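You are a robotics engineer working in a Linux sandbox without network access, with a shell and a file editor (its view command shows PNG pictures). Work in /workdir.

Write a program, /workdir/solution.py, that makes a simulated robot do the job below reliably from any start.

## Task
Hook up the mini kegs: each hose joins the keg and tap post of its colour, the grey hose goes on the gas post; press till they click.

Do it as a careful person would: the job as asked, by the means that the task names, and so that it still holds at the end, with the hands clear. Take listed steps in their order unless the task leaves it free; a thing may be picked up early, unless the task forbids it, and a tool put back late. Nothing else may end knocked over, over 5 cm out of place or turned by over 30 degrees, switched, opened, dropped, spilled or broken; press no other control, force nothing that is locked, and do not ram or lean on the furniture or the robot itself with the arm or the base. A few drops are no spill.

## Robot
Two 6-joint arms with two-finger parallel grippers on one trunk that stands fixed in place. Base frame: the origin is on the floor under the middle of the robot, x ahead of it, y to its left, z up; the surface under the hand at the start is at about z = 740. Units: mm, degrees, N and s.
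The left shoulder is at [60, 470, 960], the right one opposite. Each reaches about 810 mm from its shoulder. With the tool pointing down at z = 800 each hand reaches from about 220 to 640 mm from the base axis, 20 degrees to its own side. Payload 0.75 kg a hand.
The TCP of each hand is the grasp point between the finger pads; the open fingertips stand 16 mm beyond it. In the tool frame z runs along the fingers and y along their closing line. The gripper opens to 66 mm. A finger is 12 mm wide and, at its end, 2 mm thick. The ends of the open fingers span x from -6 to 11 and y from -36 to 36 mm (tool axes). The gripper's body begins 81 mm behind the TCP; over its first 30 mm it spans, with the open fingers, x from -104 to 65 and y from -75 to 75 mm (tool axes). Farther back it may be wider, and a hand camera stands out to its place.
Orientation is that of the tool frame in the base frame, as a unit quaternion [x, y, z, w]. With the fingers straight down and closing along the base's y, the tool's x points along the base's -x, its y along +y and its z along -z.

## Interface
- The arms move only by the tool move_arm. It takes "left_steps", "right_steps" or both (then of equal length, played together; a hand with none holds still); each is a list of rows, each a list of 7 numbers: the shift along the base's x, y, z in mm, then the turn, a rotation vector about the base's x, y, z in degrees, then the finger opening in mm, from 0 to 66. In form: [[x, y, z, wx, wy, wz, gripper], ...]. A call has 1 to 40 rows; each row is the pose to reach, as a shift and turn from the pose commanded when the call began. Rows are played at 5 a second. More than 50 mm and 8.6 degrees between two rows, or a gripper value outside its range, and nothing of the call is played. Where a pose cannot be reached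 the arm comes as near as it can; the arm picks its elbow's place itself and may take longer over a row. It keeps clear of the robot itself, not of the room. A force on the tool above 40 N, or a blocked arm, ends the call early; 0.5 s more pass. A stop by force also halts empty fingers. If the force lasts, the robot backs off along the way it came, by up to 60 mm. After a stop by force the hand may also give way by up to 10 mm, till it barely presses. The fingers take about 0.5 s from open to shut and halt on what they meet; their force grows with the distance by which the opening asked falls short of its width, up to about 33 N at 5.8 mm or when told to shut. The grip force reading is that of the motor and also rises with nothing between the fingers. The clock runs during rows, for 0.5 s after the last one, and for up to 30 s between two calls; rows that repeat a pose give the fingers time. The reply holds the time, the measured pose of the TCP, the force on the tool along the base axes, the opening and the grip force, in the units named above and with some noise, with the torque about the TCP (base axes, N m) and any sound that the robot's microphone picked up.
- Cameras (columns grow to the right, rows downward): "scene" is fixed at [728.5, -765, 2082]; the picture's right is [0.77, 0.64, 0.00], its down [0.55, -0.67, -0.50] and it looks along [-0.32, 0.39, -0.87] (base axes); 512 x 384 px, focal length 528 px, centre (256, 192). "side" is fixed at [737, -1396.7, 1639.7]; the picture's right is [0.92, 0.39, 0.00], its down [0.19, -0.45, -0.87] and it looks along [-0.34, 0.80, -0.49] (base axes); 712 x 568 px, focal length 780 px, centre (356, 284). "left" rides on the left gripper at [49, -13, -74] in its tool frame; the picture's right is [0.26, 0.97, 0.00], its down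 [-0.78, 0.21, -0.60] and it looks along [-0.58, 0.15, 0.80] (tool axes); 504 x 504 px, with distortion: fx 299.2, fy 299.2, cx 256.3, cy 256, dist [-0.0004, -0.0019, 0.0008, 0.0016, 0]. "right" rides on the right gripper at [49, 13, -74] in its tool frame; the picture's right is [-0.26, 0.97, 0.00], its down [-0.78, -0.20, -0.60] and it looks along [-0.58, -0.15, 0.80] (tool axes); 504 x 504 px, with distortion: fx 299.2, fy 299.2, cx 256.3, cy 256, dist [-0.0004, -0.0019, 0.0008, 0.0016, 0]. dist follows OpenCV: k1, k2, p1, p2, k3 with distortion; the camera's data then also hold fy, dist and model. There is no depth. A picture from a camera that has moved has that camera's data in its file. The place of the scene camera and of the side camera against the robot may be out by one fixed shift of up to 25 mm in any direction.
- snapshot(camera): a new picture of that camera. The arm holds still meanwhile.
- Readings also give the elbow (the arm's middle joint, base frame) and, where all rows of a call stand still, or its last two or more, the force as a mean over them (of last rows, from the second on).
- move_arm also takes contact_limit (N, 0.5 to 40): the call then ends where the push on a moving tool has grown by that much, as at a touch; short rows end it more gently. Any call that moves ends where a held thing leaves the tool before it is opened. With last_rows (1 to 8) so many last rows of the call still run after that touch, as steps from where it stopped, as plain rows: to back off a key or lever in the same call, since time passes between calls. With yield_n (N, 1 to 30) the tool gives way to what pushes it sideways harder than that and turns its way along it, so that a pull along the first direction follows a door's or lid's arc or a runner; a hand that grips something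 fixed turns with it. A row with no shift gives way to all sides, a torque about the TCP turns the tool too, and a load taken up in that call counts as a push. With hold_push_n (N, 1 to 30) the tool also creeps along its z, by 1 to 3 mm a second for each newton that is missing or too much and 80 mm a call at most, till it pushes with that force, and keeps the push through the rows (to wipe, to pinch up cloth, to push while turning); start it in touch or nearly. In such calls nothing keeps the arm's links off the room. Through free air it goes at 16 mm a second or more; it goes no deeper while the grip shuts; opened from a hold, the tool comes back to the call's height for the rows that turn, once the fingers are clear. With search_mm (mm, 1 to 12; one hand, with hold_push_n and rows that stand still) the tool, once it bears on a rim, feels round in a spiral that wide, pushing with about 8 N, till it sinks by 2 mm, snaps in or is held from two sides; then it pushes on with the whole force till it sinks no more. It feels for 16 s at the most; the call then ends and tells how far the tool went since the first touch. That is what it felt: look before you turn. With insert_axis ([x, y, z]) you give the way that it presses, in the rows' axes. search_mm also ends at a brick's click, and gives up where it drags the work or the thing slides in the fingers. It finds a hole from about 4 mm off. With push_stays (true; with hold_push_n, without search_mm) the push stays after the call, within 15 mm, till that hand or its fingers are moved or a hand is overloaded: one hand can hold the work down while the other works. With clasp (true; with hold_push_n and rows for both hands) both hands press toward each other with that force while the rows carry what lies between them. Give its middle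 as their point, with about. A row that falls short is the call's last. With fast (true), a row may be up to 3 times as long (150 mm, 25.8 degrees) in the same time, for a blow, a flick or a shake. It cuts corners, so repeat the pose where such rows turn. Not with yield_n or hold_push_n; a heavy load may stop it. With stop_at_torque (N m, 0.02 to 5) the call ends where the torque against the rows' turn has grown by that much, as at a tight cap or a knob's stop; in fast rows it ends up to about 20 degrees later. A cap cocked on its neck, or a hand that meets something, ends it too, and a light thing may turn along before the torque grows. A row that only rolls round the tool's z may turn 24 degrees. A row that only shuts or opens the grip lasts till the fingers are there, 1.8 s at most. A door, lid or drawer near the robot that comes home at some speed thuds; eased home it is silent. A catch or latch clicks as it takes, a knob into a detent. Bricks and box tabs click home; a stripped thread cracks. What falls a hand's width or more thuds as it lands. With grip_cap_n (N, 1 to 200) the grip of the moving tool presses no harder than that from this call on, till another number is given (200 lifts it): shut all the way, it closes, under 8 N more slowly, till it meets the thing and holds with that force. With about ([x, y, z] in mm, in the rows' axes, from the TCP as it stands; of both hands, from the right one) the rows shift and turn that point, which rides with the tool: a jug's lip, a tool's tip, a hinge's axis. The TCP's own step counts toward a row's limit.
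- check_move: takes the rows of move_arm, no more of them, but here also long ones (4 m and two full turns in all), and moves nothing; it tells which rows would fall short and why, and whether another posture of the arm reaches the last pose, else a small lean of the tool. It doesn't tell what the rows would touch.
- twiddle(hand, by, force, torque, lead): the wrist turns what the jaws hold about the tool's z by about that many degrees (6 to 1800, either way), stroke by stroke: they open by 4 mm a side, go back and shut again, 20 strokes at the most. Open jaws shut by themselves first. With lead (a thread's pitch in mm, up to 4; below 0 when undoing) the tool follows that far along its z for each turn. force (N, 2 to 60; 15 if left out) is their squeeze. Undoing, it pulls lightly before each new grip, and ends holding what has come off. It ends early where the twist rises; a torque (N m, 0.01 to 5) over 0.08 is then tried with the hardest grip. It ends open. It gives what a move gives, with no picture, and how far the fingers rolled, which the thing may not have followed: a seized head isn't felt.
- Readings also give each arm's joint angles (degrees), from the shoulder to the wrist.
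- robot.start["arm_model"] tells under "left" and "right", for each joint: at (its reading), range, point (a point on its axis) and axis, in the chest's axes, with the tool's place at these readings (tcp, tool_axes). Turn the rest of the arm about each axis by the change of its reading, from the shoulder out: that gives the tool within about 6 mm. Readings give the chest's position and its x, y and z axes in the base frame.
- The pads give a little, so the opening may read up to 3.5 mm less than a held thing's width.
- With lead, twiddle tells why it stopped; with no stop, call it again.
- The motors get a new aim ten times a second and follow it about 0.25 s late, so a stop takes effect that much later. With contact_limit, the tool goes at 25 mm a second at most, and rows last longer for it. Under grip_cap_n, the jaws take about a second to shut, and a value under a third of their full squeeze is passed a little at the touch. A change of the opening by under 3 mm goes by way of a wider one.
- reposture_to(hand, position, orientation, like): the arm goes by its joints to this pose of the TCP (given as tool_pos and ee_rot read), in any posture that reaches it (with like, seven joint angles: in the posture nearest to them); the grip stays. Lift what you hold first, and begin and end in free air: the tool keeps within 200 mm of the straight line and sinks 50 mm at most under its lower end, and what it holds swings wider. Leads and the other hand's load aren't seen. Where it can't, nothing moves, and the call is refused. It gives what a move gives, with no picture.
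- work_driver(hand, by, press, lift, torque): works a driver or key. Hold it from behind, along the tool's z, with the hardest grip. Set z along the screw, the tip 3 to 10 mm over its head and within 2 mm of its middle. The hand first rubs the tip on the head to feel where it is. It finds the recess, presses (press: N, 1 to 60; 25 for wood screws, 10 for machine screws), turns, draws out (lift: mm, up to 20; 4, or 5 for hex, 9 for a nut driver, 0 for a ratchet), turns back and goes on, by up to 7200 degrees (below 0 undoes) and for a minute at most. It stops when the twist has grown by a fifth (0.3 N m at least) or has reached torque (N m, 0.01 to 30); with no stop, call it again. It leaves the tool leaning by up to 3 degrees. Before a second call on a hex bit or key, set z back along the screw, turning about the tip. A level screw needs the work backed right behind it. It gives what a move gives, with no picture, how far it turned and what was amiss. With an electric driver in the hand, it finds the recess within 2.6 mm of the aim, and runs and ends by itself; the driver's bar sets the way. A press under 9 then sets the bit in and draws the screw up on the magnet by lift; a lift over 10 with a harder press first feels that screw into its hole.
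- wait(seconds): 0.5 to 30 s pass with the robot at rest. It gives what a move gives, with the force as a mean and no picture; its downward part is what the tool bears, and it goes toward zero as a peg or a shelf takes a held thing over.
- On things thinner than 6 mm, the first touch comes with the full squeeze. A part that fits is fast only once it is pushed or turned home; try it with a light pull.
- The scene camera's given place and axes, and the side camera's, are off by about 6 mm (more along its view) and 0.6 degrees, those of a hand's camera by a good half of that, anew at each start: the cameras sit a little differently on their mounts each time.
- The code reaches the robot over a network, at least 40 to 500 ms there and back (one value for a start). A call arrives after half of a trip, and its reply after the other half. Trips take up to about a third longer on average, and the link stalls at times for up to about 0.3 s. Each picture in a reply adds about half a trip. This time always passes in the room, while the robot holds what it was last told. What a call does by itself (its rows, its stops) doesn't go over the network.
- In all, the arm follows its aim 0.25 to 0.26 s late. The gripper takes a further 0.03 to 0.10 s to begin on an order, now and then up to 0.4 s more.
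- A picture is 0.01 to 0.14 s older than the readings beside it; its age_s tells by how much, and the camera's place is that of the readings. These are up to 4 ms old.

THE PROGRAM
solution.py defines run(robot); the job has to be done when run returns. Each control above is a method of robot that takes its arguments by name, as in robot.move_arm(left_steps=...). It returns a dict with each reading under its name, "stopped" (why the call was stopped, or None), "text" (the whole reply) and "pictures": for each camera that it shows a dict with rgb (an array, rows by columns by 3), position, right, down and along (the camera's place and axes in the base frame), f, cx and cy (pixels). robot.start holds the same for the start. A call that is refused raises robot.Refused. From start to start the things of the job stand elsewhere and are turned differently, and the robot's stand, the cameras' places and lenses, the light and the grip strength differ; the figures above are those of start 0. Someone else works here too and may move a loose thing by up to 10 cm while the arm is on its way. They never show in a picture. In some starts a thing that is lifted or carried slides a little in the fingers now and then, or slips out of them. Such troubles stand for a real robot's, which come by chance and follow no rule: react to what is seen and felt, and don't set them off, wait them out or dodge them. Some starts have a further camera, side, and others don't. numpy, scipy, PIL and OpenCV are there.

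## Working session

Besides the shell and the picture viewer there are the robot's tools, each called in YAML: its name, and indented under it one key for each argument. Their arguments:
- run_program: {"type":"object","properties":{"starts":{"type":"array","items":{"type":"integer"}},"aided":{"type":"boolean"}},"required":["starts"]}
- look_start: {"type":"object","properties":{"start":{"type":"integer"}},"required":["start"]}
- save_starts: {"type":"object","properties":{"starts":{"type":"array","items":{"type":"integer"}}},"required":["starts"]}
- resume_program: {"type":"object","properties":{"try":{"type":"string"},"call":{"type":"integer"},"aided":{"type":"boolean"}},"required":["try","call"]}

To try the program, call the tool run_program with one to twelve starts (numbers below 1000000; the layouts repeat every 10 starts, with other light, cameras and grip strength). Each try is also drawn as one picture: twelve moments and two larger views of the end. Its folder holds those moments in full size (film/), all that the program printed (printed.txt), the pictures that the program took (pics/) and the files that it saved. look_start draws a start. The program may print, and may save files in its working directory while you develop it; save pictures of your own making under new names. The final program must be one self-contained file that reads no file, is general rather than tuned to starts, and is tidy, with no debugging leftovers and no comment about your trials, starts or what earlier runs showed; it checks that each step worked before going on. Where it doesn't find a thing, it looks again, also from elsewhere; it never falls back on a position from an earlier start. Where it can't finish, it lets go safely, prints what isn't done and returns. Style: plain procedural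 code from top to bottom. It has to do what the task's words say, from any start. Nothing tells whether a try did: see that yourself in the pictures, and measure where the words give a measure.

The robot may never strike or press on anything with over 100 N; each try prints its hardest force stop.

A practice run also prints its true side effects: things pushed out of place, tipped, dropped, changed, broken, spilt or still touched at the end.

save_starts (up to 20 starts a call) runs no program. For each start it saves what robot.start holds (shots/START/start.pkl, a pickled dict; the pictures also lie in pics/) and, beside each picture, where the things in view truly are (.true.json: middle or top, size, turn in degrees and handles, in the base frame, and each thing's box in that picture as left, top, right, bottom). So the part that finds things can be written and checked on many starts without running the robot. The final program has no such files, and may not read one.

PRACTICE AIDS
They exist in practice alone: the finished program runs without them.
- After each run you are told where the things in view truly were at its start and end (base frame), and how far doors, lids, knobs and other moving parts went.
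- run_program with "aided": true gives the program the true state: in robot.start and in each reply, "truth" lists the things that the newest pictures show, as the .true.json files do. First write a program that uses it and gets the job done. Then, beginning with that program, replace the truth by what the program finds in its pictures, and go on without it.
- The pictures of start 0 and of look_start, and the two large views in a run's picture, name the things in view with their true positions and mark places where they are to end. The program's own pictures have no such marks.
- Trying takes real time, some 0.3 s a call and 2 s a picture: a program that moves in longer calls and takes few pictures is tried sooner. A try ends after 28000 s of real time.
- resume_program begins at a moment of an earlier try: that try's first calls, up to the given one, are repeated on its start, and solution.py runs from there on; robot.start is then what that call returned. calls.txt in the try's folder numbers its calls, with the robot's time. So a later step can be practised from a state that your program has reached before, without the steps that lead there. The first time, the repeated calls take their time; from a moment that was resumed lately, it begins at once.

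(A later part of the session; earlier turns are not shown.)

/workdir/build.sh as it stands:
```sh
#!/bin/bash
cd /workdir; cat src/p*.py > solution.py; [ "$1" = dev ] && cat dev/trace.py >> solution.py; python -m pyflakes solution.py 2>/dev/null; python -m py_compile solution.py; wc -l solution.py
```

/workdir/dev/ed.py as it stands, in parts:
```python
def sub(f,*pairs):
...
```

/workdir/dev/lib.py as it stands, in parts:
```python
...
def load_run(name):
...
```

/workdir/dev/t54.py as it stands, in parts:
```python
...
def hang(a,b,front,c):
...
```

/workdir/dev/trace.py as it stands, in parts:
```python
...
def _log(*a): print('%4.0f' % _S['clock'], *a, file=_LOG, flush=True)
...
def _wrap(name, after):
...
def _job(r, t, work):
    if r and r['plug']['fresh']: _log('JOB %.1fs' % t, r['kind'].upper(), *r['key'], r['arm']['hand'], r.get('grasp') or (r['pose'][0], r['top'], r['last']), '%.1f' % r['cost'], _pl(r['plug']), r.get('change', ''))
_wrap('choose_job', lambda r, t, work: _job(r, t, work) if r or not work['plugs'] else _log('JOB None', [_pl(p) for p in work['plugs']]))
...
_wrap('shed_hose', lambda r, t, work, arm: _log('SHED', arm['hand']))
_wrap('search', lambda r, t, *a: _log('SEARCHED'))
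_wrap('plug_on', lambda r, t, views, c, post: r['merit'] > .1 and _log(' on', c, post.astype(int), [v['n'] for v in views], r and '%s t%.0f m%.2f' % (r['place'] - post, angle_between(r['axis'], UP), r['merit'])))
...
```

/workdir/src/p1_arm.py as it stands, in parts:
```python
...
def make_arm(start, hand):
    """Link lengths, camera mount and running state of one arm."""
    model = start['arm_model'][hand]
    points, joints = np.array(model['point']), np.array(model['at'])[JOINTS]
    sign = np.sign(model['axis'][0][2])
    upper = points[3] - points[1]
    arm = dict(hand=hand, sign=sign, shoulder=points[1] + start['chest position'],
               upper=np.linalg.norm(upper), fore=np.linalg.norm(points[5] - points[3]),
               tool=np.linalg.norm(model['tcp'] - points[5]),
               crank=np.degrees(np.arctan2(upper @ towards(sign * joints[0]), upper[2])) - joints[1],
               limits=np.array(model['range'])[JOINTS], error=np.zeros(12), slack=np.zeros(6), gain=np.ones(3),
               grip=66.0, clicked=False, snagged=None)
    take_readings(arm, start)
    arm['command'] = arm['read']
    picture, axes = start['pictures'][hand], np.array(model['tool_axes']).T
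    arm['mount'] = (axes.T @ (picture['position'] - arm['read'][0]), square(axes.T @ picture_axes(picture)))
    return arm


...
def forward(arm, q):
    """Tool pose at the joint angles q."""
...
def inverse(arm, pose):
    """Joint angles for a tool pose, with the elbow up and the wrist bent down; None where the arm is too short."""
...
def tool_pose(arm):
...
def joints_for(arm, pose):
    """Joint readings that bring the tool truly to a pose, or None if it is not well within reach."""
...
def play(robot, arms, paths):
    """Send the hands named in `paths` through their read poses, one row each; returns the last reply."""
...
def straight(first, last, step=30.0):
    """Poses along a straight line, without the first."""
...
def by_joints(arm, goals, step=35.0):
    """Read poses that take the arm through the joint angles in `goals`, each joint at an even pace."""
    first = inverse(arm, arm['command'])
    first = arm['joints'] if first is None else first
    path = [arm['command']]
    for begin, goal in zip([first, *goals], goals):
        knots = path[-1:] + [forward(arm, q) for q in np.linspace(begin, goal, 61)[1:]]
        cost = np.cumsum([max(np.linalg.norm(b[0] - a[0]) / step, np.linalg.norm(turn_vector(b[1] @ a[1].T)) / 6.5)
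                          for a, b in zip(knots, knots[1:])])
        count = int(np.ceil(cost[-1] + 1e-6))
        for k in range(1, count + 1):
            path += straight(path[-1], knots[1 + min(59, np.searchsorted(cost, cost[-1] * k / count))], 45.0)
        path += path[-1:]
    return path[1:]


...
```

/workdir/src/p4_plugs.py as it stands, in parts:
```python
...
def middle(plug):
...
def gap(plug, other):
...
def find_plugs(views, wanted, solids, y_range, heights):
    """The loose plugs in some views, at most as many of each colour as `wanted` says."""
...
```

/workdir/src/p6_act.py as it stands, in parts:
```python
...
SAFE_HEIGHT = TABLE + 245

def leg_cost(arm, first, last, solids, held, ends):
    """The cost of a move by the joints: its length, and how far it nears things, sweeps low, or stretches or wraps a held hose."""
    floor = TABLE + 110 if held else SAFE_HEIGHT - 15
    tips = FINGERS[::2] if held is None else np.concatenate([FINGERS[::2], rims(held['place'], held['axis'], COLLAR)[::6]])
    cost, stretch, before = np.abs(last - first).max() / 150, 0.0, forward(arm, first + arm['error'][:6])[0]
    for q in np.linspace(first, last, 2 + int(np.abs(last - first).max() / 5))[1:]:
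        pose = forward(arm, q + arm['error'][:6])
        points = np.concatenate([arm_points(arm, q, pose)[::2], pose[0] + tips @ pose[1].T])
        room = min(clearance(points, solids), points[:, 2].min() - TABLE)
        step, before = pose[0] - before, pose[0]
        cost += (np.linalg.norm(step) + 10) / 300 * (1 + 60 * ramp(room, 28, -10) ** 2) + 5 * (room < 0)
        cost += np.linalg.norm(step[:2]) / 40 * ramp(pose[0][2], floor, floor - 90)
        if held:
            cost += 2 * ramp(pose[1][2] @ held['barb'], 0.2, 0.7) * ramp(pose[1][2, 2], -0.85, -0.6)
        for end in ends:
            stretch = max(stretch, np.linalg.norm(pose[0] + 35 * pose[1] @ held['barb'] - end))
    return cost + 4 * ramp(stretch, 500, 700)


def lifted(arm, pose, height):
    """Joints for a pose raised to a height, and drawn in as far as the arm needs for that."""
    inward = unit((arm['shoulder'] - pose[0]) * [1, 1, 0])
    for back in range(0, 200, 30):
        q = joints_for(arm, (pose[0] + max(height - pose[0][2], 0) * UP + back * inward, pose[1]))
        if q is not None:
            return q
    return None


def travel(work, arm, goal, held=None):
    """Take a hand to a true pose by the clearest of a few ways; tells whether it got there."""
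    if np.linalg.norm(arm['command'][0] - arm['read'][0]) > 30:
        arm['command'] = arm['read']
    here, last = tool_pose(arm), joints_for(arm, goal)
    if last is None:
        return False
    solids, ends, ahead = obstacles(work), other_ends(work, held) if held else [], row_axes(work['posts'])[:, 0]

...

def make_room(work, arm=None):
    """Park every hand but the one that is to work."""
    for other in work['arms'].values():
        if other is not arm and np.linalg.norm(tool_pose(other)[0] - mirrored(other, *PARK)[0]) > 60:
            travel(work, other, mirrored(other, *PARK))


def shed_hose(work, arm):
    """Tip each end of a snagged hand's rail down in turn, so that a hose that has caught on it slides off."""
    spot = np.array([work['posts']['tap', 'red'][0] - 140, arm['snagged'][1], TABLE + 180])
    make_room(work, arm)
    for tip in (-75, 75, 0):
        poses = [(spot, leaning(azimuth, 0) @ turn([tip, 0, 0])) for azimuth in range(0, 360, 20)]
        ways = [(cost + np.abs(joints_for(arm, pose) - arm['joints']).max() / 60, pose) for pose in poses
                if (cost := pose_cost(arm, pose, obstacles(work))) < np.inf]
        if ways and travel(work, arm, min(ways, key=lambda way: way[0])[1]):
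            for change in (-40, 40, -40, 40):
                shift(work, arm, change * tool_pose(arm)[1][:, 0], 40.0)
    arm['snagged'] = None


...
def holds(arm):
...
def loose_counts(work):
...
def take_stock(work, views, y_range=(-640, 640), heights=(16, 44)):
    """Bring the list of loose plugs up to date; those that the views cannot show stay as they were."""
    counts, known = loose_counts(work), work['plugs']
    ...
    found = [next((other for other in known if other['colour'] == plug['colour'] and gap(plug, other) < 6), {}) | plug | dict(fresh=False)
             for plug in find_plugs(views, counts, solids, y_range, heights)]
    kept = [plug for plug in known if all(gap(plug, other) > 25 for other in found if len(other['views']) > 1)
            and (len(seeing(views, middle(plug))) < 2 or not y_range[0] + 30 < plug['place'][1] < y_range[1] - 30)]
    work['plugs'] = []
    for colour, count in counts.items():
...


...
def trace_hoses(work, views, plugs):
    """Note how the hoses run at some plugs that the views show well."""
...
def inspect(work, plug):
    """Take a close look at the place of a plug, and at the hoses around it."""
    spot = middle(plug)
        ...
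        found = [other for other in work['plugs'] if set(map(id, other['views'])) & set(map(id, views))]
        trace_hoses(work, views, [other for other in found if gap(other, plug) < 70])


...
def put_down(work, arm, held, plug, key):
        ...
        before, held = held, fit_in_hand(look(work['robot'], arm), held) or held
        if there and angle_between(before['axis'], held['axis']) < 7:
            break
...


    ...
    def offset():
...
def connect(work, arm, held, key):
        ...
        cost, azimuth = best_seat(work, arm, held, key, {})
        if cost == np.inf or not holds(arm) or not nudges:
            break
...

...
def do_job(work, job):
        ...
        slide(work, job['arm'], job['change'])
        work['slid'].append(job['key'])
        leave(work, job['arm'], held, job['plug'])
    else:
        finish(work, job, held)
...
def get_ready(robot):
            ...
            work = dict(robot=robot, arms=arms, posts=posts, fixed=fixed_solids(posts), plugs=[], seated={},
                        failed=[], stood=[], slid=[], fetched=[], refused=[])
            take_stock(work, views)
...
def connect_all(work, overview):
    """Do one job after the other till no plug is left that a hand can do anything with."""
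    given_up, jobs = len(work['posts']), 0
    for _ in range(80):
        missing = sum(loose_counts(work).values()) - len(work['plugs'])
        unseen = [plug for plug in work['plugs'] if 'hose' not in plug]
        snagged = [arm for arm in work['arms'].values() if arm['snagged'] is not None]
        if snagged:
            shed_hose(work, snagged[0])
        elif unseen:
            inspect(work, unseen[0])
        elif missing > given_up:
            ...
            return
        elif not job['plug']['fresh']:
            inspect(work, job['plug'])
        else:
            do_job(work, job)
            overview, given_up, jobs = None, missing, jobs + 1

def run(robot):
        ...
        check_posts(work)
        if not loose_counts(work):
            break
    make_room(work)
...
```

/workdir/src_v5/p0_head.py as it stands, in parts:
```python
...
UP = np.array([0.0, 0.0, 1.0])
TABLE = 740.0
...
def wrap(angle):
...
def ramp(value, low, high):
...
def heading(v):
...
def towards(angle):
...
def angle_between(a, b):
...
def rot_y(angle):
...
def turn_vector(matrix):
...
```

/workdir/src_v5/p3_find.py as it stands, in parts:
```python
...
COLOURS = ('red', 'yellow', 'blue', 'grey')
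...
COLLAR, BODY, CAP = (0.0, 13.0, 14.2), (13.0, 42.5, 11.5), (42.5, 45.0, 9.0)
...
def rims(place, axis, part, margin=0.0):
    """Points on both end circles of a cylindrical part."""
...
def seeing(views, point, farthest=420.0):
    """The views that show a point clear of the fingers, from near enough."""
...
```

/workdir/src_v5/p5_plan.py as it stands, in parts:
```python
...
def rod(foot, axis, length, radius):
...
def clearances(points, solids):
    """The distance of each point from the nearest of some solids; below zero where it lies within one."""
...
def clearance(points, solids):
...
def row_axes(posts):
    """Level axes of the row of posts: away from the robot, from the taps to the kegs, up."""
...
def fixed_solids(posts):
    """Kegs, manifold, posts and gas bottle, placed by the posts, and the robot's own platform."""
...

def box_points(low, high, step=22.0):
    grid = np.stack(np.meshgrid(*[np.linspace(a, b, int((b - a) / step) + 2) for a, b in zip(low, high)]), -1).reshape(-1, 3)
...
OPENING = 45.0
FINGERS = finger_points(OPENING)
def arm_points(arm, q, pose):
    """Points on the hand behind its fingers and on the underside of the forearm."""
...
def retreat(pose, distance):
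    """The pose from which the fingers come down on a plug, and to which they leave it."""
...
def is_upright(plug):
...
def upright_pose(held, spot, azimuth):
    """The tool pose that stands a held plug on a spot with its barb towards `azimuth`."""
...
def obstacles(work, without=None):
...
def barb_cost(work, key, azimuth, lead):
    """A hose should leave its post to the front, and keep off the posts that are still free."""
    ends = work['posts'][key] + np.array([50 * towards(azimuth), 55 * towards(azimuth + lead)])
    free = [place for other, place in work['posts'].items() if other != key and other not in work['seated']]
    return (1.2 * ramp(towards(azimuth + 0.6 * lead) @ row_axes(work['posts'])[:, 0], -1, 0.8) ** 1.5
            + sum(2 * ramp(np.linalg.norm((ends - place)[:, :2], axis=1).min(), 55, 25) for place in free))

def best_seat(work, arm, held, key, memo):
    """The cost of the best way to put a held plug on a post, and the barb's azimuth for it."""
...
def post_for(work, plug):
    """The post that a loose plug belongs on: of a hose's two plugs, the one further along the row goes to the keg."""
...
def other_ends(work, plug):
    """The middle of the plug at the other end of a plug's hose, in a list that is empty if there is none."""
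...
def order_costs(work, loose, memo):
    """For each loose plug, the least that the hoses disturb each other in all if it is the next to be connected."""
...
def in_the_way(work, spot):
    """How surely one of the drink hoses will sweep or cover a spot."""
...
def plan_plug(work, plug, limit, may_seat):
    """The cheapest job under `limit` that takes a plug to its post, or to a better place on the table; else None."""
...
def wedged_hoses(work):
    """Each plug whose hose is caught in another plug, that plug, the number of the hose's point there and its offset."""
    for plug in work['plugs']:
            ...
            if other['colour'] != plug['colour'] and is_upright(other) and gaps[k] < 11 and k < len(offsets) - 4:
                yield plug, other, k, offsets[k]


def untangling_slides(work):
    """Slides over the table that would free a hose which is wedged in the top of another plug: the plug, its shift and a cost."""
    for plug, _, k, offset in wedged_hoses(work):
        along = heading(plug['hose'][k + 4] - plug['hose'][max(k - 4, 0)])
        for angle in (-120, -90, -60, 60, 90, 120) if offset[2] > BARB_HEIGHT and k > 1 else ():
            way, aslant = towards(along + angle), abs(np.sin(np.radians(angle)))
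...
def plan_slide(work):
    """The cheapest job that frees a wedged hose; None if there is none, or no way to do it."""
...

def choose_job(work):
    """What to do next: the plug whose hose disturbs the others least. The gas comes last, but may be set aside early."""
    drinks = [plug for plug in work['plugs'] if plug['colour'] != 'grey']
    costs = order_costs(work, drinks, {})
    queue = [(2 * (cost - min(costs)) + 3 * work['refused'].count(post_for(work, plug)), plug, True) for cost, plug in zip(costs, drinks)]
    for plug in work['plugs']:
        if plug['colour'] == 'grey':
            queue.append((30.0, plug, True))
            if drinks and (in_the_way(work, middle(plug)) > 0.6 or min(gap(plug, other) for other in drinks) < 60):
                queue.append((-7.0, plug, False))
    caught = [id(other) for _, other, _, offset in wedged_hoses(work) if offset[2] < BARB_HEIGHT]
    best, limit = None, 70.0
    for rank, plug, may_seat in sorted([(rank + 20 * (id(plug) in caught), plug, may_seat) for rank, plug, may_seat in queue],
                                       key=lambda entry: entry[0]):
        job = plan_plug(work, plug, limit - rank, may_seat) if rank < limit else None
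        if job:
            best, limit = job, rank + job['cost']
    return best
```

```bash
cd /workdir && cp -r src src_v6 && cat dev/ed.py && cat > dev/e60.py <<'E'
exec(open('/workdir/dev/ed.py').read())
sub('src/p1_arm.py',
 ("grip=66.0, clicked=False, snagged=None)", "grip=66.0, clicked=False, stops=0.0, snags=0)"),
 ('''    """Read poses that take the arm through the joint angles in `goals`, each joint at an even pace."""
    first = inverse(arm, arm['command'])
''', '''    """Read poses that take the arm through the joint angles in `goals`, the more slowly the more often it has been stopped."""
    step = max(step / (1 + 0.7 * arm['stops']), 8.0)
    first, swing = inverse(arm, arm['command']), min(6.5, step / 3.5)
'''),
 ("np.linalg.norm(turn_vector(b[1] @ a[1].T)) / 6.5)", "np.linalg.norm(turn_vector(b[1] @ a[1].T)) / swing)"))
sub('src/p5_plan.py',
 ('''def box_points(''', '''def curtains(work):
    """Solids that fill the room in front of the row in which the hoses of connected plugs hang."""
    front, solids = -row_axes(work['posts'])[:, 0], []
    for colour in COLOURS:
        tops = [plug['place'] + CAP[1] * UP for plug in work['seated'].values() if plug['colour'] == colour]
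        for top in np.linspace(tops[0], tops[-1], 5 * len(tops) - 4) if tops else ():
            solids.append(rod(top + 90 * front, -UP, top[2] - TABLE, 75))
    return np.array(solids)


def box_points('''),
 ('''    """A hose should leave its post to the front, and keep off the posts that are still free."""
    ends = work['posts'][key] + np.array([50 * towards(azimuth), 55 * towards(azimuth + lead)])
''', '''    """A hose should leave its post to the front and keep off the free posts; so should a hose that is caught in the plug."""
    ends, ahead = work['posts'][key] + np.array([50 * towards(azimuth), 55 * towards(azimuth + lead)]), row_axes(work['posts'])[:, 0]
'''),
 ('''    return (1.2 * ramp(towards(azimuth + 0.6 * lead) @ row_axes(work['posts'])[:, 0], -1, 0.8) ** 1.5
''', '''    return (1.2 * ramp(towards(azimuth + 0.6 * lead) @ ahead, -1, 0.8) ** 1.5
            + (6 * ramp(towards(azimuth + work['caught'][key]) @ ahead, -0.3, 0.7) if key in work['caught'] else 0)
'''),
 ('''    """Each plug whose hose is caught in another plug, that plug, the number of the hose's point there and its offset."""''',
  '''    """Each plug whose hose is caught in another plug, that plug, and the hose's point there: its number, offset and heading."""'''),
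 ("yield plug, other, k, offsets[k]\n", "yield plug, other, k, offsets[k], heading(offsets[k + 4] - offsets[max(k - 4, 0)])\n"),
 ('''    for plug, _, k, offset in wedged_hoses(work):
        along = heading(plug['hose'][k + 4] - plug['hose'][max(k - 4, 0)])
''', '''    for plug, _, k, offset, along in wedged_hoses(work):
'''))
s=open('src/p5_plan.py').read()
s=s[:s.index('def choose_job')]+'''def choose_job(work):
    """What to do next: first a plug in which a hose is caught, else the one whose hose disturbs the others least."""
    for _, other, _, _, along in wedged_hoses(work):
        work['caught'][post_for(work, other)] = along + 180 - heading(other['barb'])
    drinks = [plug for plug in work['plugs'] if plug['colour'] != 'grey']
    costs, queue = order_costs(work, drinks, {}), []
    for cost, plug in zip(costs, drinks):
        key = post_for(work, plug)
        rank = 2 * (cost - min(costs)) + 3 * work['refused'].count(key) - 6 * (not is_upright(plug))
        queue.append((rank + 12 * (key not in work['caught']), plug, True))
    for plug in work['plugs']:
        if plug['colour'] == 'grey':
            # The gas is connected last, but its plug may have to be set aside early.
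            queue.append((42.0, plug, True))
            crowded = ('tap', 'grey') not in work['stood'] and any(gap(plug, other) < 60 for other in drinks)
            if crowded or in_the_way(work, middle(plug)) > 0.6:
                queue.append((-7.0 if crowded else 5.0, plug, False))
    best, limit = None, 82.0
    for rank, plug, may_seat in sorted(queue, key=lambda entry: entry[0]):
        job = plan_plug(work, plug, limit - rank, may_seat) if rank < limit else None
        if job:
            best, limit = job, rank + job['cost']
    return best
'''
open('src/p5_plan.py','w').write(s)

s=open('src/p6_act.py').read()
a,b=s.index('def leg_cost'),s.index('def lifted')
s=s[:a]+'''def leg_cost(arm, first, last, held, around):
    """The cost of a move by the joints: its length, and how far it nears things, sweeps low, or stretches or wraps a held hose."""
    floor = TABLE + 110 if held else SAFE_HEIGHT - 15
    tips = FINGERS[::2] if held is None else np.concatenate([FINGERS[::2], rims(held['place'], held['axis'], COLLAR)[::6]])
    joints = np.linspace(first, last, 2 + int(np.abs(last - first).max() / 5))
    poses = [forward(arm, q + arm['error'][:6]) for q in joints]
    shapes = [np.concatenate([arm_points(arm, q, pose)[::2], pose[0] + tips @ pose[1].T]) for q, pose in zip(joints, poses)]
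    cost, stretch = np.abs(last - first).max() / 150, 0.0
    for k, ((place, axes), points) in enumerate(zip(poses[1:], shapes[1:])):
        room, step = min(clearance(points, around['solids']), points[:, 2].min() - TABLE), place - poses[k][0]
        cost += (np.linalg.norm(step) + 10) / 300 * (1 + 60 * ramp(room, 28, -10) ** 2) + 5 * (room < 0)
        cost += np.linalg.norm(step[:2]) / 40 * ramp(place[2], floor, floor - 90)
        cost += sum(np.linalg.norm(step) / 40 * ramp(np.linalg.norm(place - spot), 110, 30) for spot in around['snags'])
        if held and len(around['curtains']):
            cost += np.max(np.linalg.norm((points - shapes[k])[:, :2], axis=1) * (clearances(points, around['curtains']) < 0)) / 60
        if held:
            cost += 2 * ramp(axes[2] @ held['barb'], 0.2, 0.7) * ramp(axes[2, 2], -0.85, -0.6)
            stretch = max([stretch] + [np.linalg.norm(place + 35 * axes @ held['barb'] - end) for end in around['ends']])
    return cost + 4 * ramp(stretch, 500, 700)


'''+s[b:]
a,b=s.index('def travel'),s.index('def make_room')
s=s[:a]+'''def route(work, arm, goal, held):
    """The joint angles through which a hand gets to a true pose by the clearest of a few ways."""
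    last, ahead = joints_for(arm, goal), row_axes(work['posts'])[:, 0]
    around = dict(solids=obstacles(work), curtains=curtains(work), snags=work['snags'][-3:], ends=other_ends(work, held) if held else [])

    def cost(first, last):
        return leg_cost(arm, first, last, held, around)

    def stops(pose):
        low = pose[0][2] + 45 if held else SAFE_HEIGHT
        front = (pose[0] - ahead * np.clip(pose[0][0] - 330, 0, 80), pose[1])
        ways = [(pose, low), (pose, SAFE_HEIGHT + 65), (front, pose[0][2] if held else low), (front, SAFE_HEIGHT + 65)]
        if held and low < SAFE_HEIGHT - 70:
            ways.append((pose, SAFE_HEIGHT - 30))
        if held and pose[1][2, 2] > -0.75:
            ways.append(((front[0], pose[1] @ rot_y(0.8 * heading(-pose[1][2, ::-2]))), pose[0][2] + 30))
        return [q for way in ways if (q := lifted(arm, *way)) is not None]

    outs = [(0.0, [])] + [(0.3 + cost(arm['joints'], q), [q]) for q in stops(tool_pose(arm))]
    ins = [(0.0, [])] + [(0.3 + cost(q, last), [q]) for q in stops(goal)]
    best = (np.inf, [])
    for known, out, into in sorted([(a + b, out, into) for a, out in outs for b, into in ins], key=lambda way: way[0]):
        if known < best[0]:
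            best = min(best, (known + cost((out or [arm['joints']])[0], (into or [last])[0]), out + into), key=lambda way: way[0])
    return best[1] + [last]


def back_out(work, arm, path):
    """Go back slowly along a path from where the hand was stopped, which undoes what it has run into."""
    place, axes = arm['read']
    reached = np.argmin([np.linalg.norm(pose[0] - place) + 3 * np.linalg.norm(turn_vector(pose[1] @ axes.T)) for pose in path])
    way = [arm['command']]
    for pose in path[max(reached - 1, 0)::-1]:
        way += straight(way[-1], pose, 13.0)
    play(work['robot'], work['arms'], {arm['hand']: way[1:]})


def is_stuck(work):
    return any(arm['stops'] > 9 for arm in work['arms'].values())


def travel(work, arm, goal, held=None, may_shed=True):
    """Take a hand to a true pose; tells whether it got there."""
    if is_stuck(work) or joints_for(arm, goal) is None:
        return False
    if np.linalg.norm(arm['command'][0] - arm['read'][0]) > 30:
        arm['command'] = arm['read']
    path = [arm['command']] + by_joints(arm, route(work, arm, goal, held), 25.0 if held else 36.0)
    stopped = play(work['robot'], work['arms'], {arm['hand']: path[1:]})['stopped']
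    if not stopped:
        arm.update(stops=max(arm['stops'] - 0.1, 0), snags=0)
        return np.linalg.norm(tool_pose(arm)[0] - goal[0]) < 35
    if 'force' in stopped or 'blocked' in stopped:
        arm.update(stops=arm['stops'] + 1, snags=arm['snags'] + 1)
        work['snags'].append(tool_pose(arm)[0])
        back_out(work, arm, path)
        if may_shed and arm['snags'] > 1 and not holds(arm):
            shed_hose(work, arm)
    return False


'''+s[b:]
open('src/p6_act.py','w').write(s)
sub('src/p6_act.py',
 ("arm['snagged'][1], TABLE + 180])\n    make_room(work, arm)\n", "tool_pose(arm)[0][1], TABLE + 180])\n"),
 ("if ways and travel(work, arm, min(ways, key=lambda way: way[0])[1]):\n            for change", "if ways and travel(work, arm, min(ways, key=lambda way: way[0])[1], may_shed=False):\n            for change"),
 ("    arm['snagged'] = None\n", "    arm['snags'] = 0\n"),
 ('''    """Bring the list of loose plugs up to date; those that the views cannot show stay as they were."""''',
  '''    """Bring the list of loose plugs up to date; those that the views cannot show, or show no better, stay as they were."""'''),
 ('''             for plug in find_plugs(views, counts, solids, y_range, heights)]
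''', '''             for plug in find_plugs(views, counts, solids, y_range, heights)
             if not any(other['fresh'] and gap(plug, other) < 25 and other['merit'] > plug['merit'] - 0.1 for other in known)]
'''),
 ("and (len(seeing(views, middle(plug))) < 2 or not y_range", "and (plug['fresh'] or len(seeing(views, middle(plug))) < 2 or not y_range"),
 ('''        trace_hoses(work, views, [other for other in found if gap(other, plug) < 70])
''', '''        trace_hoses(work, views, [other for other in found if gap(other, plug) < 70 or 'hose' not in other])
        for other in found:
            other['fresh'] = gap(other, plug) < 70
'''),
 ("        work['slid'].append(job['key'])\n", "        work['slid'].append(job['key'])\n        work['caught'].clear()\n"),
 ("failed=[], stood=[], slid=[], fetched=[], refused=[])", "caught={}, snags=[], failed=[], stood=[], slid=[], fetched=[], refused=[])"),
 ("    given_up, jobs = len(work['posts']), 0\n    for _ in range(80):\n", "    given_up, jobs, looks = len(work['posts']), 0, 0\n    for _ in range(100):\n"),
 ('''        snagged = [arm for arm in work['arms'].values() if arm['snagged'] is not None]
        if snagged:
            shed_hose(work, snagged[0])
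        elif unseen:
''', '''        if is_stuck(work):
            return
        if unseen:
'''),
 ('''        elif not job['plug']['fresh']:
            inspect(work, job['plug'])
''', '''        elif not job['plug']['fresh'] and looks < 6:
            inspect(work, job['plug'])
            looks += 1
'''),
 ("overview, given_up, jobs = None, missing, jobs + 1", "overview, given_up, jobs, looks = None, missing, jobs + 1, 0"),
 ("        if not loose_counts(work):\n            break", "        if not loose_counts(work) or is_stuck(work):\n            break"))
E
python dev/e60.py && grep -n "snagged" src/*.py dev/trace.py; ./build.sh dev
```

```text
def sub(f,*pairs):
    f='/workdir/'+f; s=open(f).read()
    for a,b in pairs:
        assert a in s,(f,a)
        s=s.replace(a,b)
    open(f,'w').write(s)
def swap(f,first,last,new):
    f='/workdir/'+f; s=open(f).read(); a=s.index(first); b=s.index(last,a+1) if last else len(s)
    open(f,'w').write(s[:a]+new+s[b:])
src/p6_act.py:108:    """Tip each end of a snagged hand's rail down in turn, so that a hose that has caught on it slides off."""
2032 solution.py
```

```bash
cd /workdir && cat > dev/e61.py <<'E'
exec(open('/workdir/dev/ed.py').read())
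sub('src/p5_plan.py',
 ("    costs, queue = order_costs(work, drinks, {}), []\n", "    costs, queue = order_costs(work, drinks, {}), []\n    urgent = [plug['colour'] for plug in drinks if post_for(work, plug) in work['caught']]\n"),
 ("rank + 12 * (key not in work['caught'])", "rank + 12 * (bool(urgent) and key not in work['caught'])"),
 ("queue.append((-7.0 if crowded else 5.0, plug, False))", "queue.append((-7.0 - 6 * (not is_upright(plug)), plug, False))"),
 ("    urgent = [plug['colour'] for plug in drinks if post_for(work, plug) in work['caught']]\n", "    urgent = any(post_for(work, plug) in work['caught'] for plug in drinks)\n"),
 ("(bool(urgent) and key", "(urgent and key"),
 ("queue.append((-7.0 - 6 * (not is_upright(plug)), plug, False))", "queue.append((-7.0, plug, False))"))
sub('src/p6_act.py',
 ("if cost == np.inf or not holds(arm) or not nudges:", "if cost == np.inf or not holds(arm) or not nudges or arm['snags'] > 1:"),
 ("        if there and angle_between(before['axis'], held['axis']) < 7:", "        if there and angle_between(before['axis'], held['axis']) < 7 or arm['snags'] > 2:"),
 ("    make_room(work, arm)\n    for other in work['plugs']:\n        other['fresh'] = False\n    arm['grip'] = OPENING\n    if not travel(work, arm, retreat(job['pose'], 62)):", "    make_room(work, arm)\n    for other in work['plugs']:\n        other['fresh'] = False\n    arm['grip'] = OPENING\n    if not travel(work, arm, retreat(job['pose'], 62)):"))
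sub('dev/trace.py', ("> 2100", "> 2600"),
 ("_wrap('search',", "_wrap('back_out', lambda r, t, work, arm, path: _log('  BACKED', arm['hand'], tool_pose(arm)[0], 'stops %.1f' % arm['stops']))\n_wrap('search',"),
 ("r.get('change', ''))", "r.get('change', ''), {k[1]: int(wrap(v)) for k, v in work['caught'].items()} or '')"))
E
python dev/e61.py && ./build.sh dev && cat > dev/t55.py <<'E'
exec(open('/workdir/dev/lib.py').read())
arms,posts,V=load_run('047_start170')
work=dict(robot=None,arms=arms,posts=posts,fixed=fixed_solids(posts),plugs=[],seated={},caught={},snags=[],failed=[],stood=[],slid=[],fetched=[],refused=[])
for a in arms.values(): a.update(stops=0,snags=0)
take_stock(work,V[:20])
for n in (20,23,26,29):
    views=V[n:n+3]; y=np.mean([v['camera'][0][1] for v in views])
    take_stock(work,views,(y-170,y+170))
    trace_hoses(work,views,[p for p in work['plugs'] if p['views'][0] in [v for v in views if v is p['views'][0]]]) if 0 else trace_hoses(work,views,[p for p in work['plugs'] if any(p['views'][0] is v for v in views)])
print([(a['colour'],b['colour'],k,o,al) for a,b,k,o,al in wedged_hoses(work)])
for i in range(3):
    t=time.time(); j=plan_slide(work) or choose_job(work); print(j['kind'],j['key'],j['cost'],j.get('grasp'),work['caught'],time.time()-t)
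    if j['kind']=='stand': work['stood'].append(j['key'])
    elif j['kind']=='seat':
        c,az=best_seat(work,j['arm'],j['held'],j['key'],{}); print('az',az)
        arm=j['arm']; arm['joints']=joints_for(arm,retreat(j['pose'],65)); arm['read']=arm['command']=forward(arm,arm['joints'])
        pose=upright_pose(j['held'],posts[j['key']],az); t=time.time()
        print([forward(arm,q)[0] for q in route(work,arm,(pose[0]+58*UP,pose[1]),j['held'])],time.time()-t)
        work['plugs']=[p for p in work['plugs'] if p is not j['plug']]; work['seated'][j['key']]=dict(j['plug'],place=posts[j['key']],axis=UP,barb=towards(az))
E
python dev/t55.py
```

```text
2034 solution.py
[('yellow', 'red', np.int64(14), array([ 2.9,  2.1, 22.2]), np.float64(97.213644004359)), ('grey', 'blue', np.int64(0), array([-3.2, -5.6, 39.5]), np.float64(-62.95843989949113))]
stand ('tap', 'grey') 5.278319683690582 (26, 0, 30, 0) {('tap', 'red'): np.float64(206.99829098565556), ('tap', 'blue'): np.float64(47.68213644553512)} 2.0441489219665527
stand ('tap', 'grey') 7.278319683690582 (26, 0, 30, 0) {('tap', 'red'): np.float64(206.99829098565556), ('tap', 'blue'): np.float64(47.68213644553512)} 2.047684907913208
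stand ('tap', 'grey') 9.278319683690583 (26, 0, 30, 0) {('tap', 'red'): np.float64(206.99829098565556), ('tap', 'blue'): np.float64(47.68213644553512)} 3.360013246536255
```

```bash
cd /workdir && cat > dev/e62.py <<'E'
exec(open('/workdir/dev/ed.py').read())
sub('src/p5_plan.py',
 ("""            crowded = ('tap', 'grey') not in work['stood'] and any(gap(plug, other) < 60 for other in drinks)
            if crowded or in_the_way(work, middle(plug)) > 0.6:
""", """            crowded = in_the_way(work, middle(plug)) > 0.6 or any(gap(plug, other) < 60 for other in drinks)
            if crowded and not (urgent and work['stood']):
"""))
E
python dev/e62.py && ./build.sh dev && python dev/t55.py
```

```text
2034 solution.py
[('yellow', 'red', np.int64(14), array([ 2.9,  2.1, 22.2]), np.float64(97.213644004359)), ('grey', 'blue', np.int64(0), array([-3.2, -5.6, 39.5]), np.float64(-62.95843989949113))]
stand ('tap', 'grey') 5.278319683690582 (26, 0, 30, 0) {('tap', 'red'): np.float64(206.99829098565556), ('tap', 'blue'): np.float64(47.68213644553512)} 2.012751340866089
seat ('tap', 'blue') 3.4217356375748773 (27, -20, 225, 12) {('tap', 'red'): np.float64(206.99829098565556), ('tap', 'blue'): np.float64(47.68213644553512)} 1.8343112468719482
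az 180.0
[array([ 408.1, -232.1,  916. ]), array([ 488.1, -232.7,  916. ])] 0.1998298168182373
seat ('tap', 'red') 1.187739912056498 (26, 0, 0, 0) {('tap', 'red'): np.float64(206.99829098565556), ('tap', 'blue'): np.float64(47.68213644553512)} 1.7332723140716553
az 45.0
[array([ 405.3, -164.2, 1051.2]), array([ 485.9, -164.5,  918.6])] 0.31937742233276367
```

```bash
cd /workdir && cat > dev/e63.py <<'E'
exec(open('/workdir/dev/ed.py').read())
sub('src/p6_act.py',
 ("            cost += 2 * ramp(axes[2] @ held['barb'], 0.2, 0.7) * ramp(axes[2, 2], -0.85, -0.6)\n", "            cost += abs(step[2]) / 200 + 2 * ramp(axes[2] @ held['barb'], 0.2, 0.7) * ramp(axes[2, 2], -0.85, -0.6)\n"))
E
python dev/e63.py && ./build.sh dev && python dev/t55.py | tail -5
```

```text
2034 solution.py
az 180.0
[array([ 408.1, -232.1,  916. ]), array([ 488.1, -232.7,  916. ])] 0.2560098171234131
seat ('tap', 'red') 1.187739912056498 (26, 0, 0, 0) {('tap', 'red'): np.float64(206.99829098565556), ('tap', 'blue'): np.float64(47.68213644553512)} 1.9474058151245117
az 45.0
[array([ 405.7, -163.9,  918.6]), array([ 485.9, -164.5,  918.6])] 0.3596622943878174
```

run_program:
  starts: [180,190,155,156,157,158]
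  aided: true

```text
start 180: the program crashed; ended at 2606 s after 1231 calls; force stops 0; side effects: none; picture: runs/050_start180/film.png
truly, at the start (base frame, mm): yellow hose middle [305.0, -104.0, 753.0]; yellow hose plug middle [301.0, 207.0, 763.0], turned -25.0 degrees; yellow hose plug middle [304.0, -352.0, 763.0], turned 31.0 degrees; red hose middle [299.0, 1.0, 757.0]; red hose plug middle [313.0, 250.0, 762.0], turned -124.0 degrees; red hose plug middle [320.0, -308.0, 763.0], turned 160.0 degrees; blue hose middle [407.0, -65.0, 752.0]; blue hose plug middle [379.0, 185.0, 762.0], turned 120.0 degrees; blue hose plug middle [377.0, -372.0, 764.0], turned 159.0 degrees; grey gas hose middle [432.0, -476.0, 806.0]; grey hose plug middle [347.0, -365.0, 766.0], turned 57.0 degrees
truly, at the end (base frame, mm): yellow hose middle [408.0, -80.0, 848.0]; yellow hose plug middle [480.0, 91.0, 941.0], turned -108.0 degrees; yellow hose plug middle [487.0, -306.0, 845.0], turned 149.0 degrees; red hose middle [371.0, -93.0, 830.0]; red hose plug middle [402.0, -23.0, 763.0], turned -156.0 degrees; red hose plug middle [480.0, -41.0, 941.0], turned -76.0 degrees; blue hose middle [391.0, -12.0, 849.0]; blue hose plug middle [483.0, 215.0, 941.0], turned -24.0 degrees; blue hose plug middle [481.0, -236.0, 846.0], turned -136.0 degrees; grey gas hose middle [448.0, -431.0, 827.0]; grey hose plug middle [481.0, -379.0, 845.0], turned -104.0 degrees
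Traceback (most recent call last):
  File "solution.py", line 2030, in run
    try: _run(_Proxy(robot))
         ~~~~^^^^^^^^^^^^^^^
  File "solution.py", line 1936, in run
    connect_all(work, search(work) if attempt else None)
    ~~~~~~~~~~~^^^^^^^^^^^^^^^^^^^^^^^^^^^^^^^^^^^^^^^^^
  File "solution.py", line 1911, in connect_all
    inspect(work, unseen[0])
    ~~~~~~~^^^^^^^^^^^^^^^^^
  File "solution.py", line 1539, in inspect
    views = views_around(work, spot)
  File "solution.py", line 1522, in views_around
    make_room(work, arm)
    ~~~~~~~~~^^^^^^^^^^^
  File "solution.py", line 1415, in make_room
    travel(work, other, mirrored(other, *PARK))
    ~~~~~~^^^^^^^^^^^^^^^^^^^^^^^^^^^^^^^^^^^^^
  File "solution.py", line 1956, in outer
    t = _time.process_time(); r = inner(*a, **k); after(r, _time.process_time() - t, *a, **k); return r
                                  ~~~~~^^^^^^^^^
  File "solution.py", line 1398, in travel
    stopped = play(work['robot'], work['arms'], {arm['hand']: path[1:]})['stopped']
              ~~~~^^^^^^^^^^^^^^^^^^^^^^^^^^^^^^^^^^^^^^^^^^^^^^^^^^^^^^
  File "solution.py", line 1956, in outer
    t = _time.process_time(); r = inner(*a, **k); after(r, _time.process_time() - t, *a, **k); return r
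                                                  ~~~~~^^^^^^^^^^^^^^^^^^^^^^^^^^^^^^^^^^^^^^
  File "solution.py", line 1960, in _play
    if r['clock'] > 2600: raise RuntimeError('dev clock cap')
                          ^^^^^^^^^^^^^^^^^^^^^^^^^^^^^^^^^^^
RuntimeError: dev clock cap

start 190: the program ran to its end; ended at 1372 s after 687 calls; force stops 0; side effects: none; picture: runs/050_start190/film.png
truly, at the start (base frame, mm): yellow hose middle [305.0, -104.0, 753.0]; yellow hose plug middle [301.0, 207.0, 763.0], turned -25.0 degrees; yellow hose plug middle [304.0, -352.0, 763.0], turned 31.0 degrees; red hose middle [299.0, 1.0, 757.0]; red hose plug middle [313.0, 250.0, 762.0], turned -124.0 degrees; red hose plug middle [320.0, -308.0, 763.0], turned 160.0 degrees; blue hose middle [407.0, -65.0, 752.0]; blue hose plug middle [379.0, 185.0, 762.0], turned 120.0 degrees; blue hose plug middle [377.0, -372.0, 764.0], turned 159.0 degrees; grey gas hose middle [432.0, -476.0, 806.0]; grey hose plug middle [347.0, -365.0, 766.0], turned 57.0 degrees
truly, at the end (base frame, mm): yellow hose middle [406.0, -86.0, 852.0]; yellow hose plug middle [480.0, 92.0, 941.0], turned -118.0 degrees; yellow hose plug middle [486.0, -306.0, 846.0], turned 177.0 degrees; red hose middle [454.0, -43.0, 835.0]; red hose plug middle [483.0, -44.0, 941.0], turned -19.0 degrees; red hose plug middle [481.0, -166.0, 845.0], turned -133.0 degrees; blue hose middle [398.0, -30.0, 850.0]; blue hose plug middle [484.0, 215.0, 941.0], turned -11.0 degrees; blue hose plug middle [480.0, -239.0, 845.0], turned -95.0 degrees; grey gas hose middle [450.0, -413.0, 833.0]; grey hose plug middle [481.0, -377.0, 845.0], turned -131.0 degrees
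All plugs have clicked home.

start 155: the program ran to its end; ended at 730 s after 382 calls; force stops 0; side effects: none; picture: runs/050_start155/film.png
truly, at the start (base frame, mm): yellow hose middle [280.0, -115.0, 749.0]; yellow hose plug middle [311.0, 178.0, 762.0], turned 25.0 degrees; yellow hose plug middle [304.0, -378.0, 762.0], turned -109.0 degrees; red hose middle [395.0, -34.0, 751.0]; red hose plug middle [371.0, 247.0, 762.0], turned 90.0 degrees; red hose plug middle [408.0, -287.0, 762.0], turned -42.0 degrees; blue hose middle [455.0, 59.0, 753.0]; blue hose plug middle [358.0, 290.0, 762.0], turned 101.0 degrees; blue hose plug middle [450.0, -248.0, 762.0], turned 178.0 degrees; grey gas hose middle [519.0, -472.0, 801.0]; grey hose plug middle [425.0, -394.0, 762.0], turned 100.0 degrees
truly, at the end (base frame, mm): yellow hose middle [432.0, -107.0, 847.0]; yellow hose plug middle [530.0, 91.0, 941.0], turned -89.0 degrees; yellow hose plug middle [530.0, -312.0, 845.0], turned -72.0 degrees; red hose middle [441.0, -90.0, 830.0]; red hose plug middle [537.0, -44.0, 941.0], turned 21.0 degrees; red hose plug middle [532.0, -174.0, 845.0], turned -38.0 degrees; blue hose middle [444.0, -12.0, 849.0]; blue hose plug middle [530.0, 219.0, 941.0], turned -73.0 degrees; blue hose plug middle [530.0, -240.0, 845.0], turned -88.0 degrees; grey gas hose middle [484.0, -478.0, 834.0]; grey hose plug middle [532.0, -385.0, 845.0], turned -30.0 degrees
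All plugs have clicked home.

start 156: the program ran to its end; ended at 1335 s after 669 calls; force stops 1, the hardest at 40 N; side effects: none; picture: runs/050_start156/film.png
truly, at the start (base frame, mm): yellow hose middle [293.0, 34.0, 754.0]; yellow hose plug middle [305.0, 286.0, 762.0], turned -137.0 degrees; yellow hose plug middle [354.0, -250.0, 762.0], turned -97.0 degrees; red hose middle [398.0, 120.0, 750.0]; red hose plug middle [413.0, 376.0, 762.0], turned 120.0 degrees; red hose plug middle [418.0, -134.0, 762.0], turned -40.0 degrees; blue hose middle [415.0, 36.0, 761.0]; blue hose plug middle [425.0, 285.0, 762.0], turned -149.0 degrees; blue hose plug middle [427.0, -273.0, 763.0], turned 165.0 degrees; grey gas hose middle [407.0, -320.0, 846.0]; grey hose plug middle [297.0, -253.0, 763.0], turned -96.0 degrees
truly, at the end (base frame, mm): yellow hose middle [469.0, -13.0, 859.0]; yellow hose plug middle [532.0, 194.0, 941.0], turned -142.0 degrees; yellow hose plug middle [531.0, -213.0, 845.0], turned -56.0 degrees; red hose middle [475.0, 70.0, 844.0]; red hose plug middle [536.0, 56.0, 941.0], turned 16.0 degrees; red hose plug middle [531.0, -72.0, 845.0], turned -59.0 degrees; blue hose middle [526.0, 26.0, 895.0]; blue hose plug middle [533.0, 315.0, 942.0], turned -29.0 degrees; blue hose plug middle [535.0, -145.0, 845.0], turned 1.0 degrees; grey gas hose middle [569.0, -299.0, 873.0]; grey hose plug middle [538.0, -283.0, 845.0], turned 44.0 degrees
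All plugs have clicked home.

start 157: the program ran to its end; ended at 728 s after 378 calls; force stops 0; side effects: none; picture: runs/050_start157/film.png
truly, at the start (base frame, mm): yellow hose middle [333.0, -23.0, 749.0]; yellow hose plug middle [323.0, 275.0, 762.0], turned -8.0 degrees; yellow hose plug middle [453.0, -290.0, 762.0], turned -138.0 degrees; red hose middle [336.0, -67.0, 754.0]; red hose plug middle [366.0, 243.0, 763.0], turned -18.0 degrees; red hose plug middle [363.0, -317.0, 762.0], turned -58.0 degrees; blue hose middle [475.0, 190.0, 754.0]; blue hose plug middle [419.0, 465.0, 762.0], turned 74.0 degrees; blue hose plug middle [432.0, -76.0, 762.0], turned 83.0 degrees; grey gas hose middle [416.0, -448.0, 821.0]; grey hose plug middle [342.0, -393.0, 762.0], turned -111.0 degrees
truly, at the end (base frame, mm): yellow hose middle [432.0, -100.0, 841.0]; yellow hose plug middle [530.0, 91.0, 941.0], turned -97.0 degrees; yellow hose plug middle [530.0, -310.0, 845.0], turned -88.0 degrees; red hose middle [419.0, -50.0, 842.0]; red hose plug middle [532.0, -37.0, 941.0], turned -135.0 degrees; red hose plug middle [532.0, -174.0, 845.0], turned -39.0 degrees; blue hose middle [444.0, -8.0, 851.0]; blue hose plug middle [530.0, 218.0, 941.0], turned -74.0 degrees; blue hose plug middle [531.0, -238.0, 845.0], turned -120.0 degrees; grey gas hose middle [510.0, -446.0, 825.0]; grey hose plug middle [531.0, -378.0, 845.0], turned -120.0 degrees
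All plugs have clicked home.

start 158: the program ran to its end; ended at 834 s after 358 calls; force stops 0; side effects: none; picture: runs/050_start158/film.png
truly, at the start (base frame, mm): yellow hose middle [382.0, -1.0, 759.0]; yellow hose plug middle [312.0, 153.0, 762.0], turned 171.0 degrees; yellow hose plug middle [310.0, -285.0, 762.0], turned 136.0 degrees; red hose middle [360.0, -74.0, 753.0]; red hose plug middle [367.0, 241.0, 763.0], turned 4.0 degrees; red hose plug middle [365.0, -317.0, 762.0], turned -13.0 degrees; blue hose middle [400.0, -197.0, 751.0]; blue hose plug middle [441.0, 44.0, 763.0], turned -12.0 degrees; blue hose plug middle [451.0, -256.0, 763.0], turned 90.0 degrees; grey gas hose middle [526.0, -500.0, 801.0]; grey hose plug middle [462.0, -392.0, 762.0], turned 43.0 degrees
truly, at the end (base frame, mm): yellow hose middle [444.0, -88.0, 855.0]; yellow hose plug middle [535.0, 85.0, 941.0], turned -3.0 degrees; yellow hose plug middle [533.0, -306.0, 845.0], turned -151.0 degrees; red hose middle [450.0, -21.0, 854.0]; red hose plug middle [532.0, -37.0, 942.0], turned -138.0 degrees; red hose plug middle [533.0, -175.0, 845.0], turned -23.0 degrees; blue hose middle [457.0, -21.0, 847.0]; blue hose plug middle [530.0, 219.0, 941.0], turned -71.0 degrees; blue hose plug middle [530.0, -241.0, 845.0], turned -73.0 degrees; grey gas hose middle [499.0, -485.0, 827.0]; grey hose plug middle [532.0, -385.0, 845.0], turned -28.0 degrees
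All plugs have clicked home.
```

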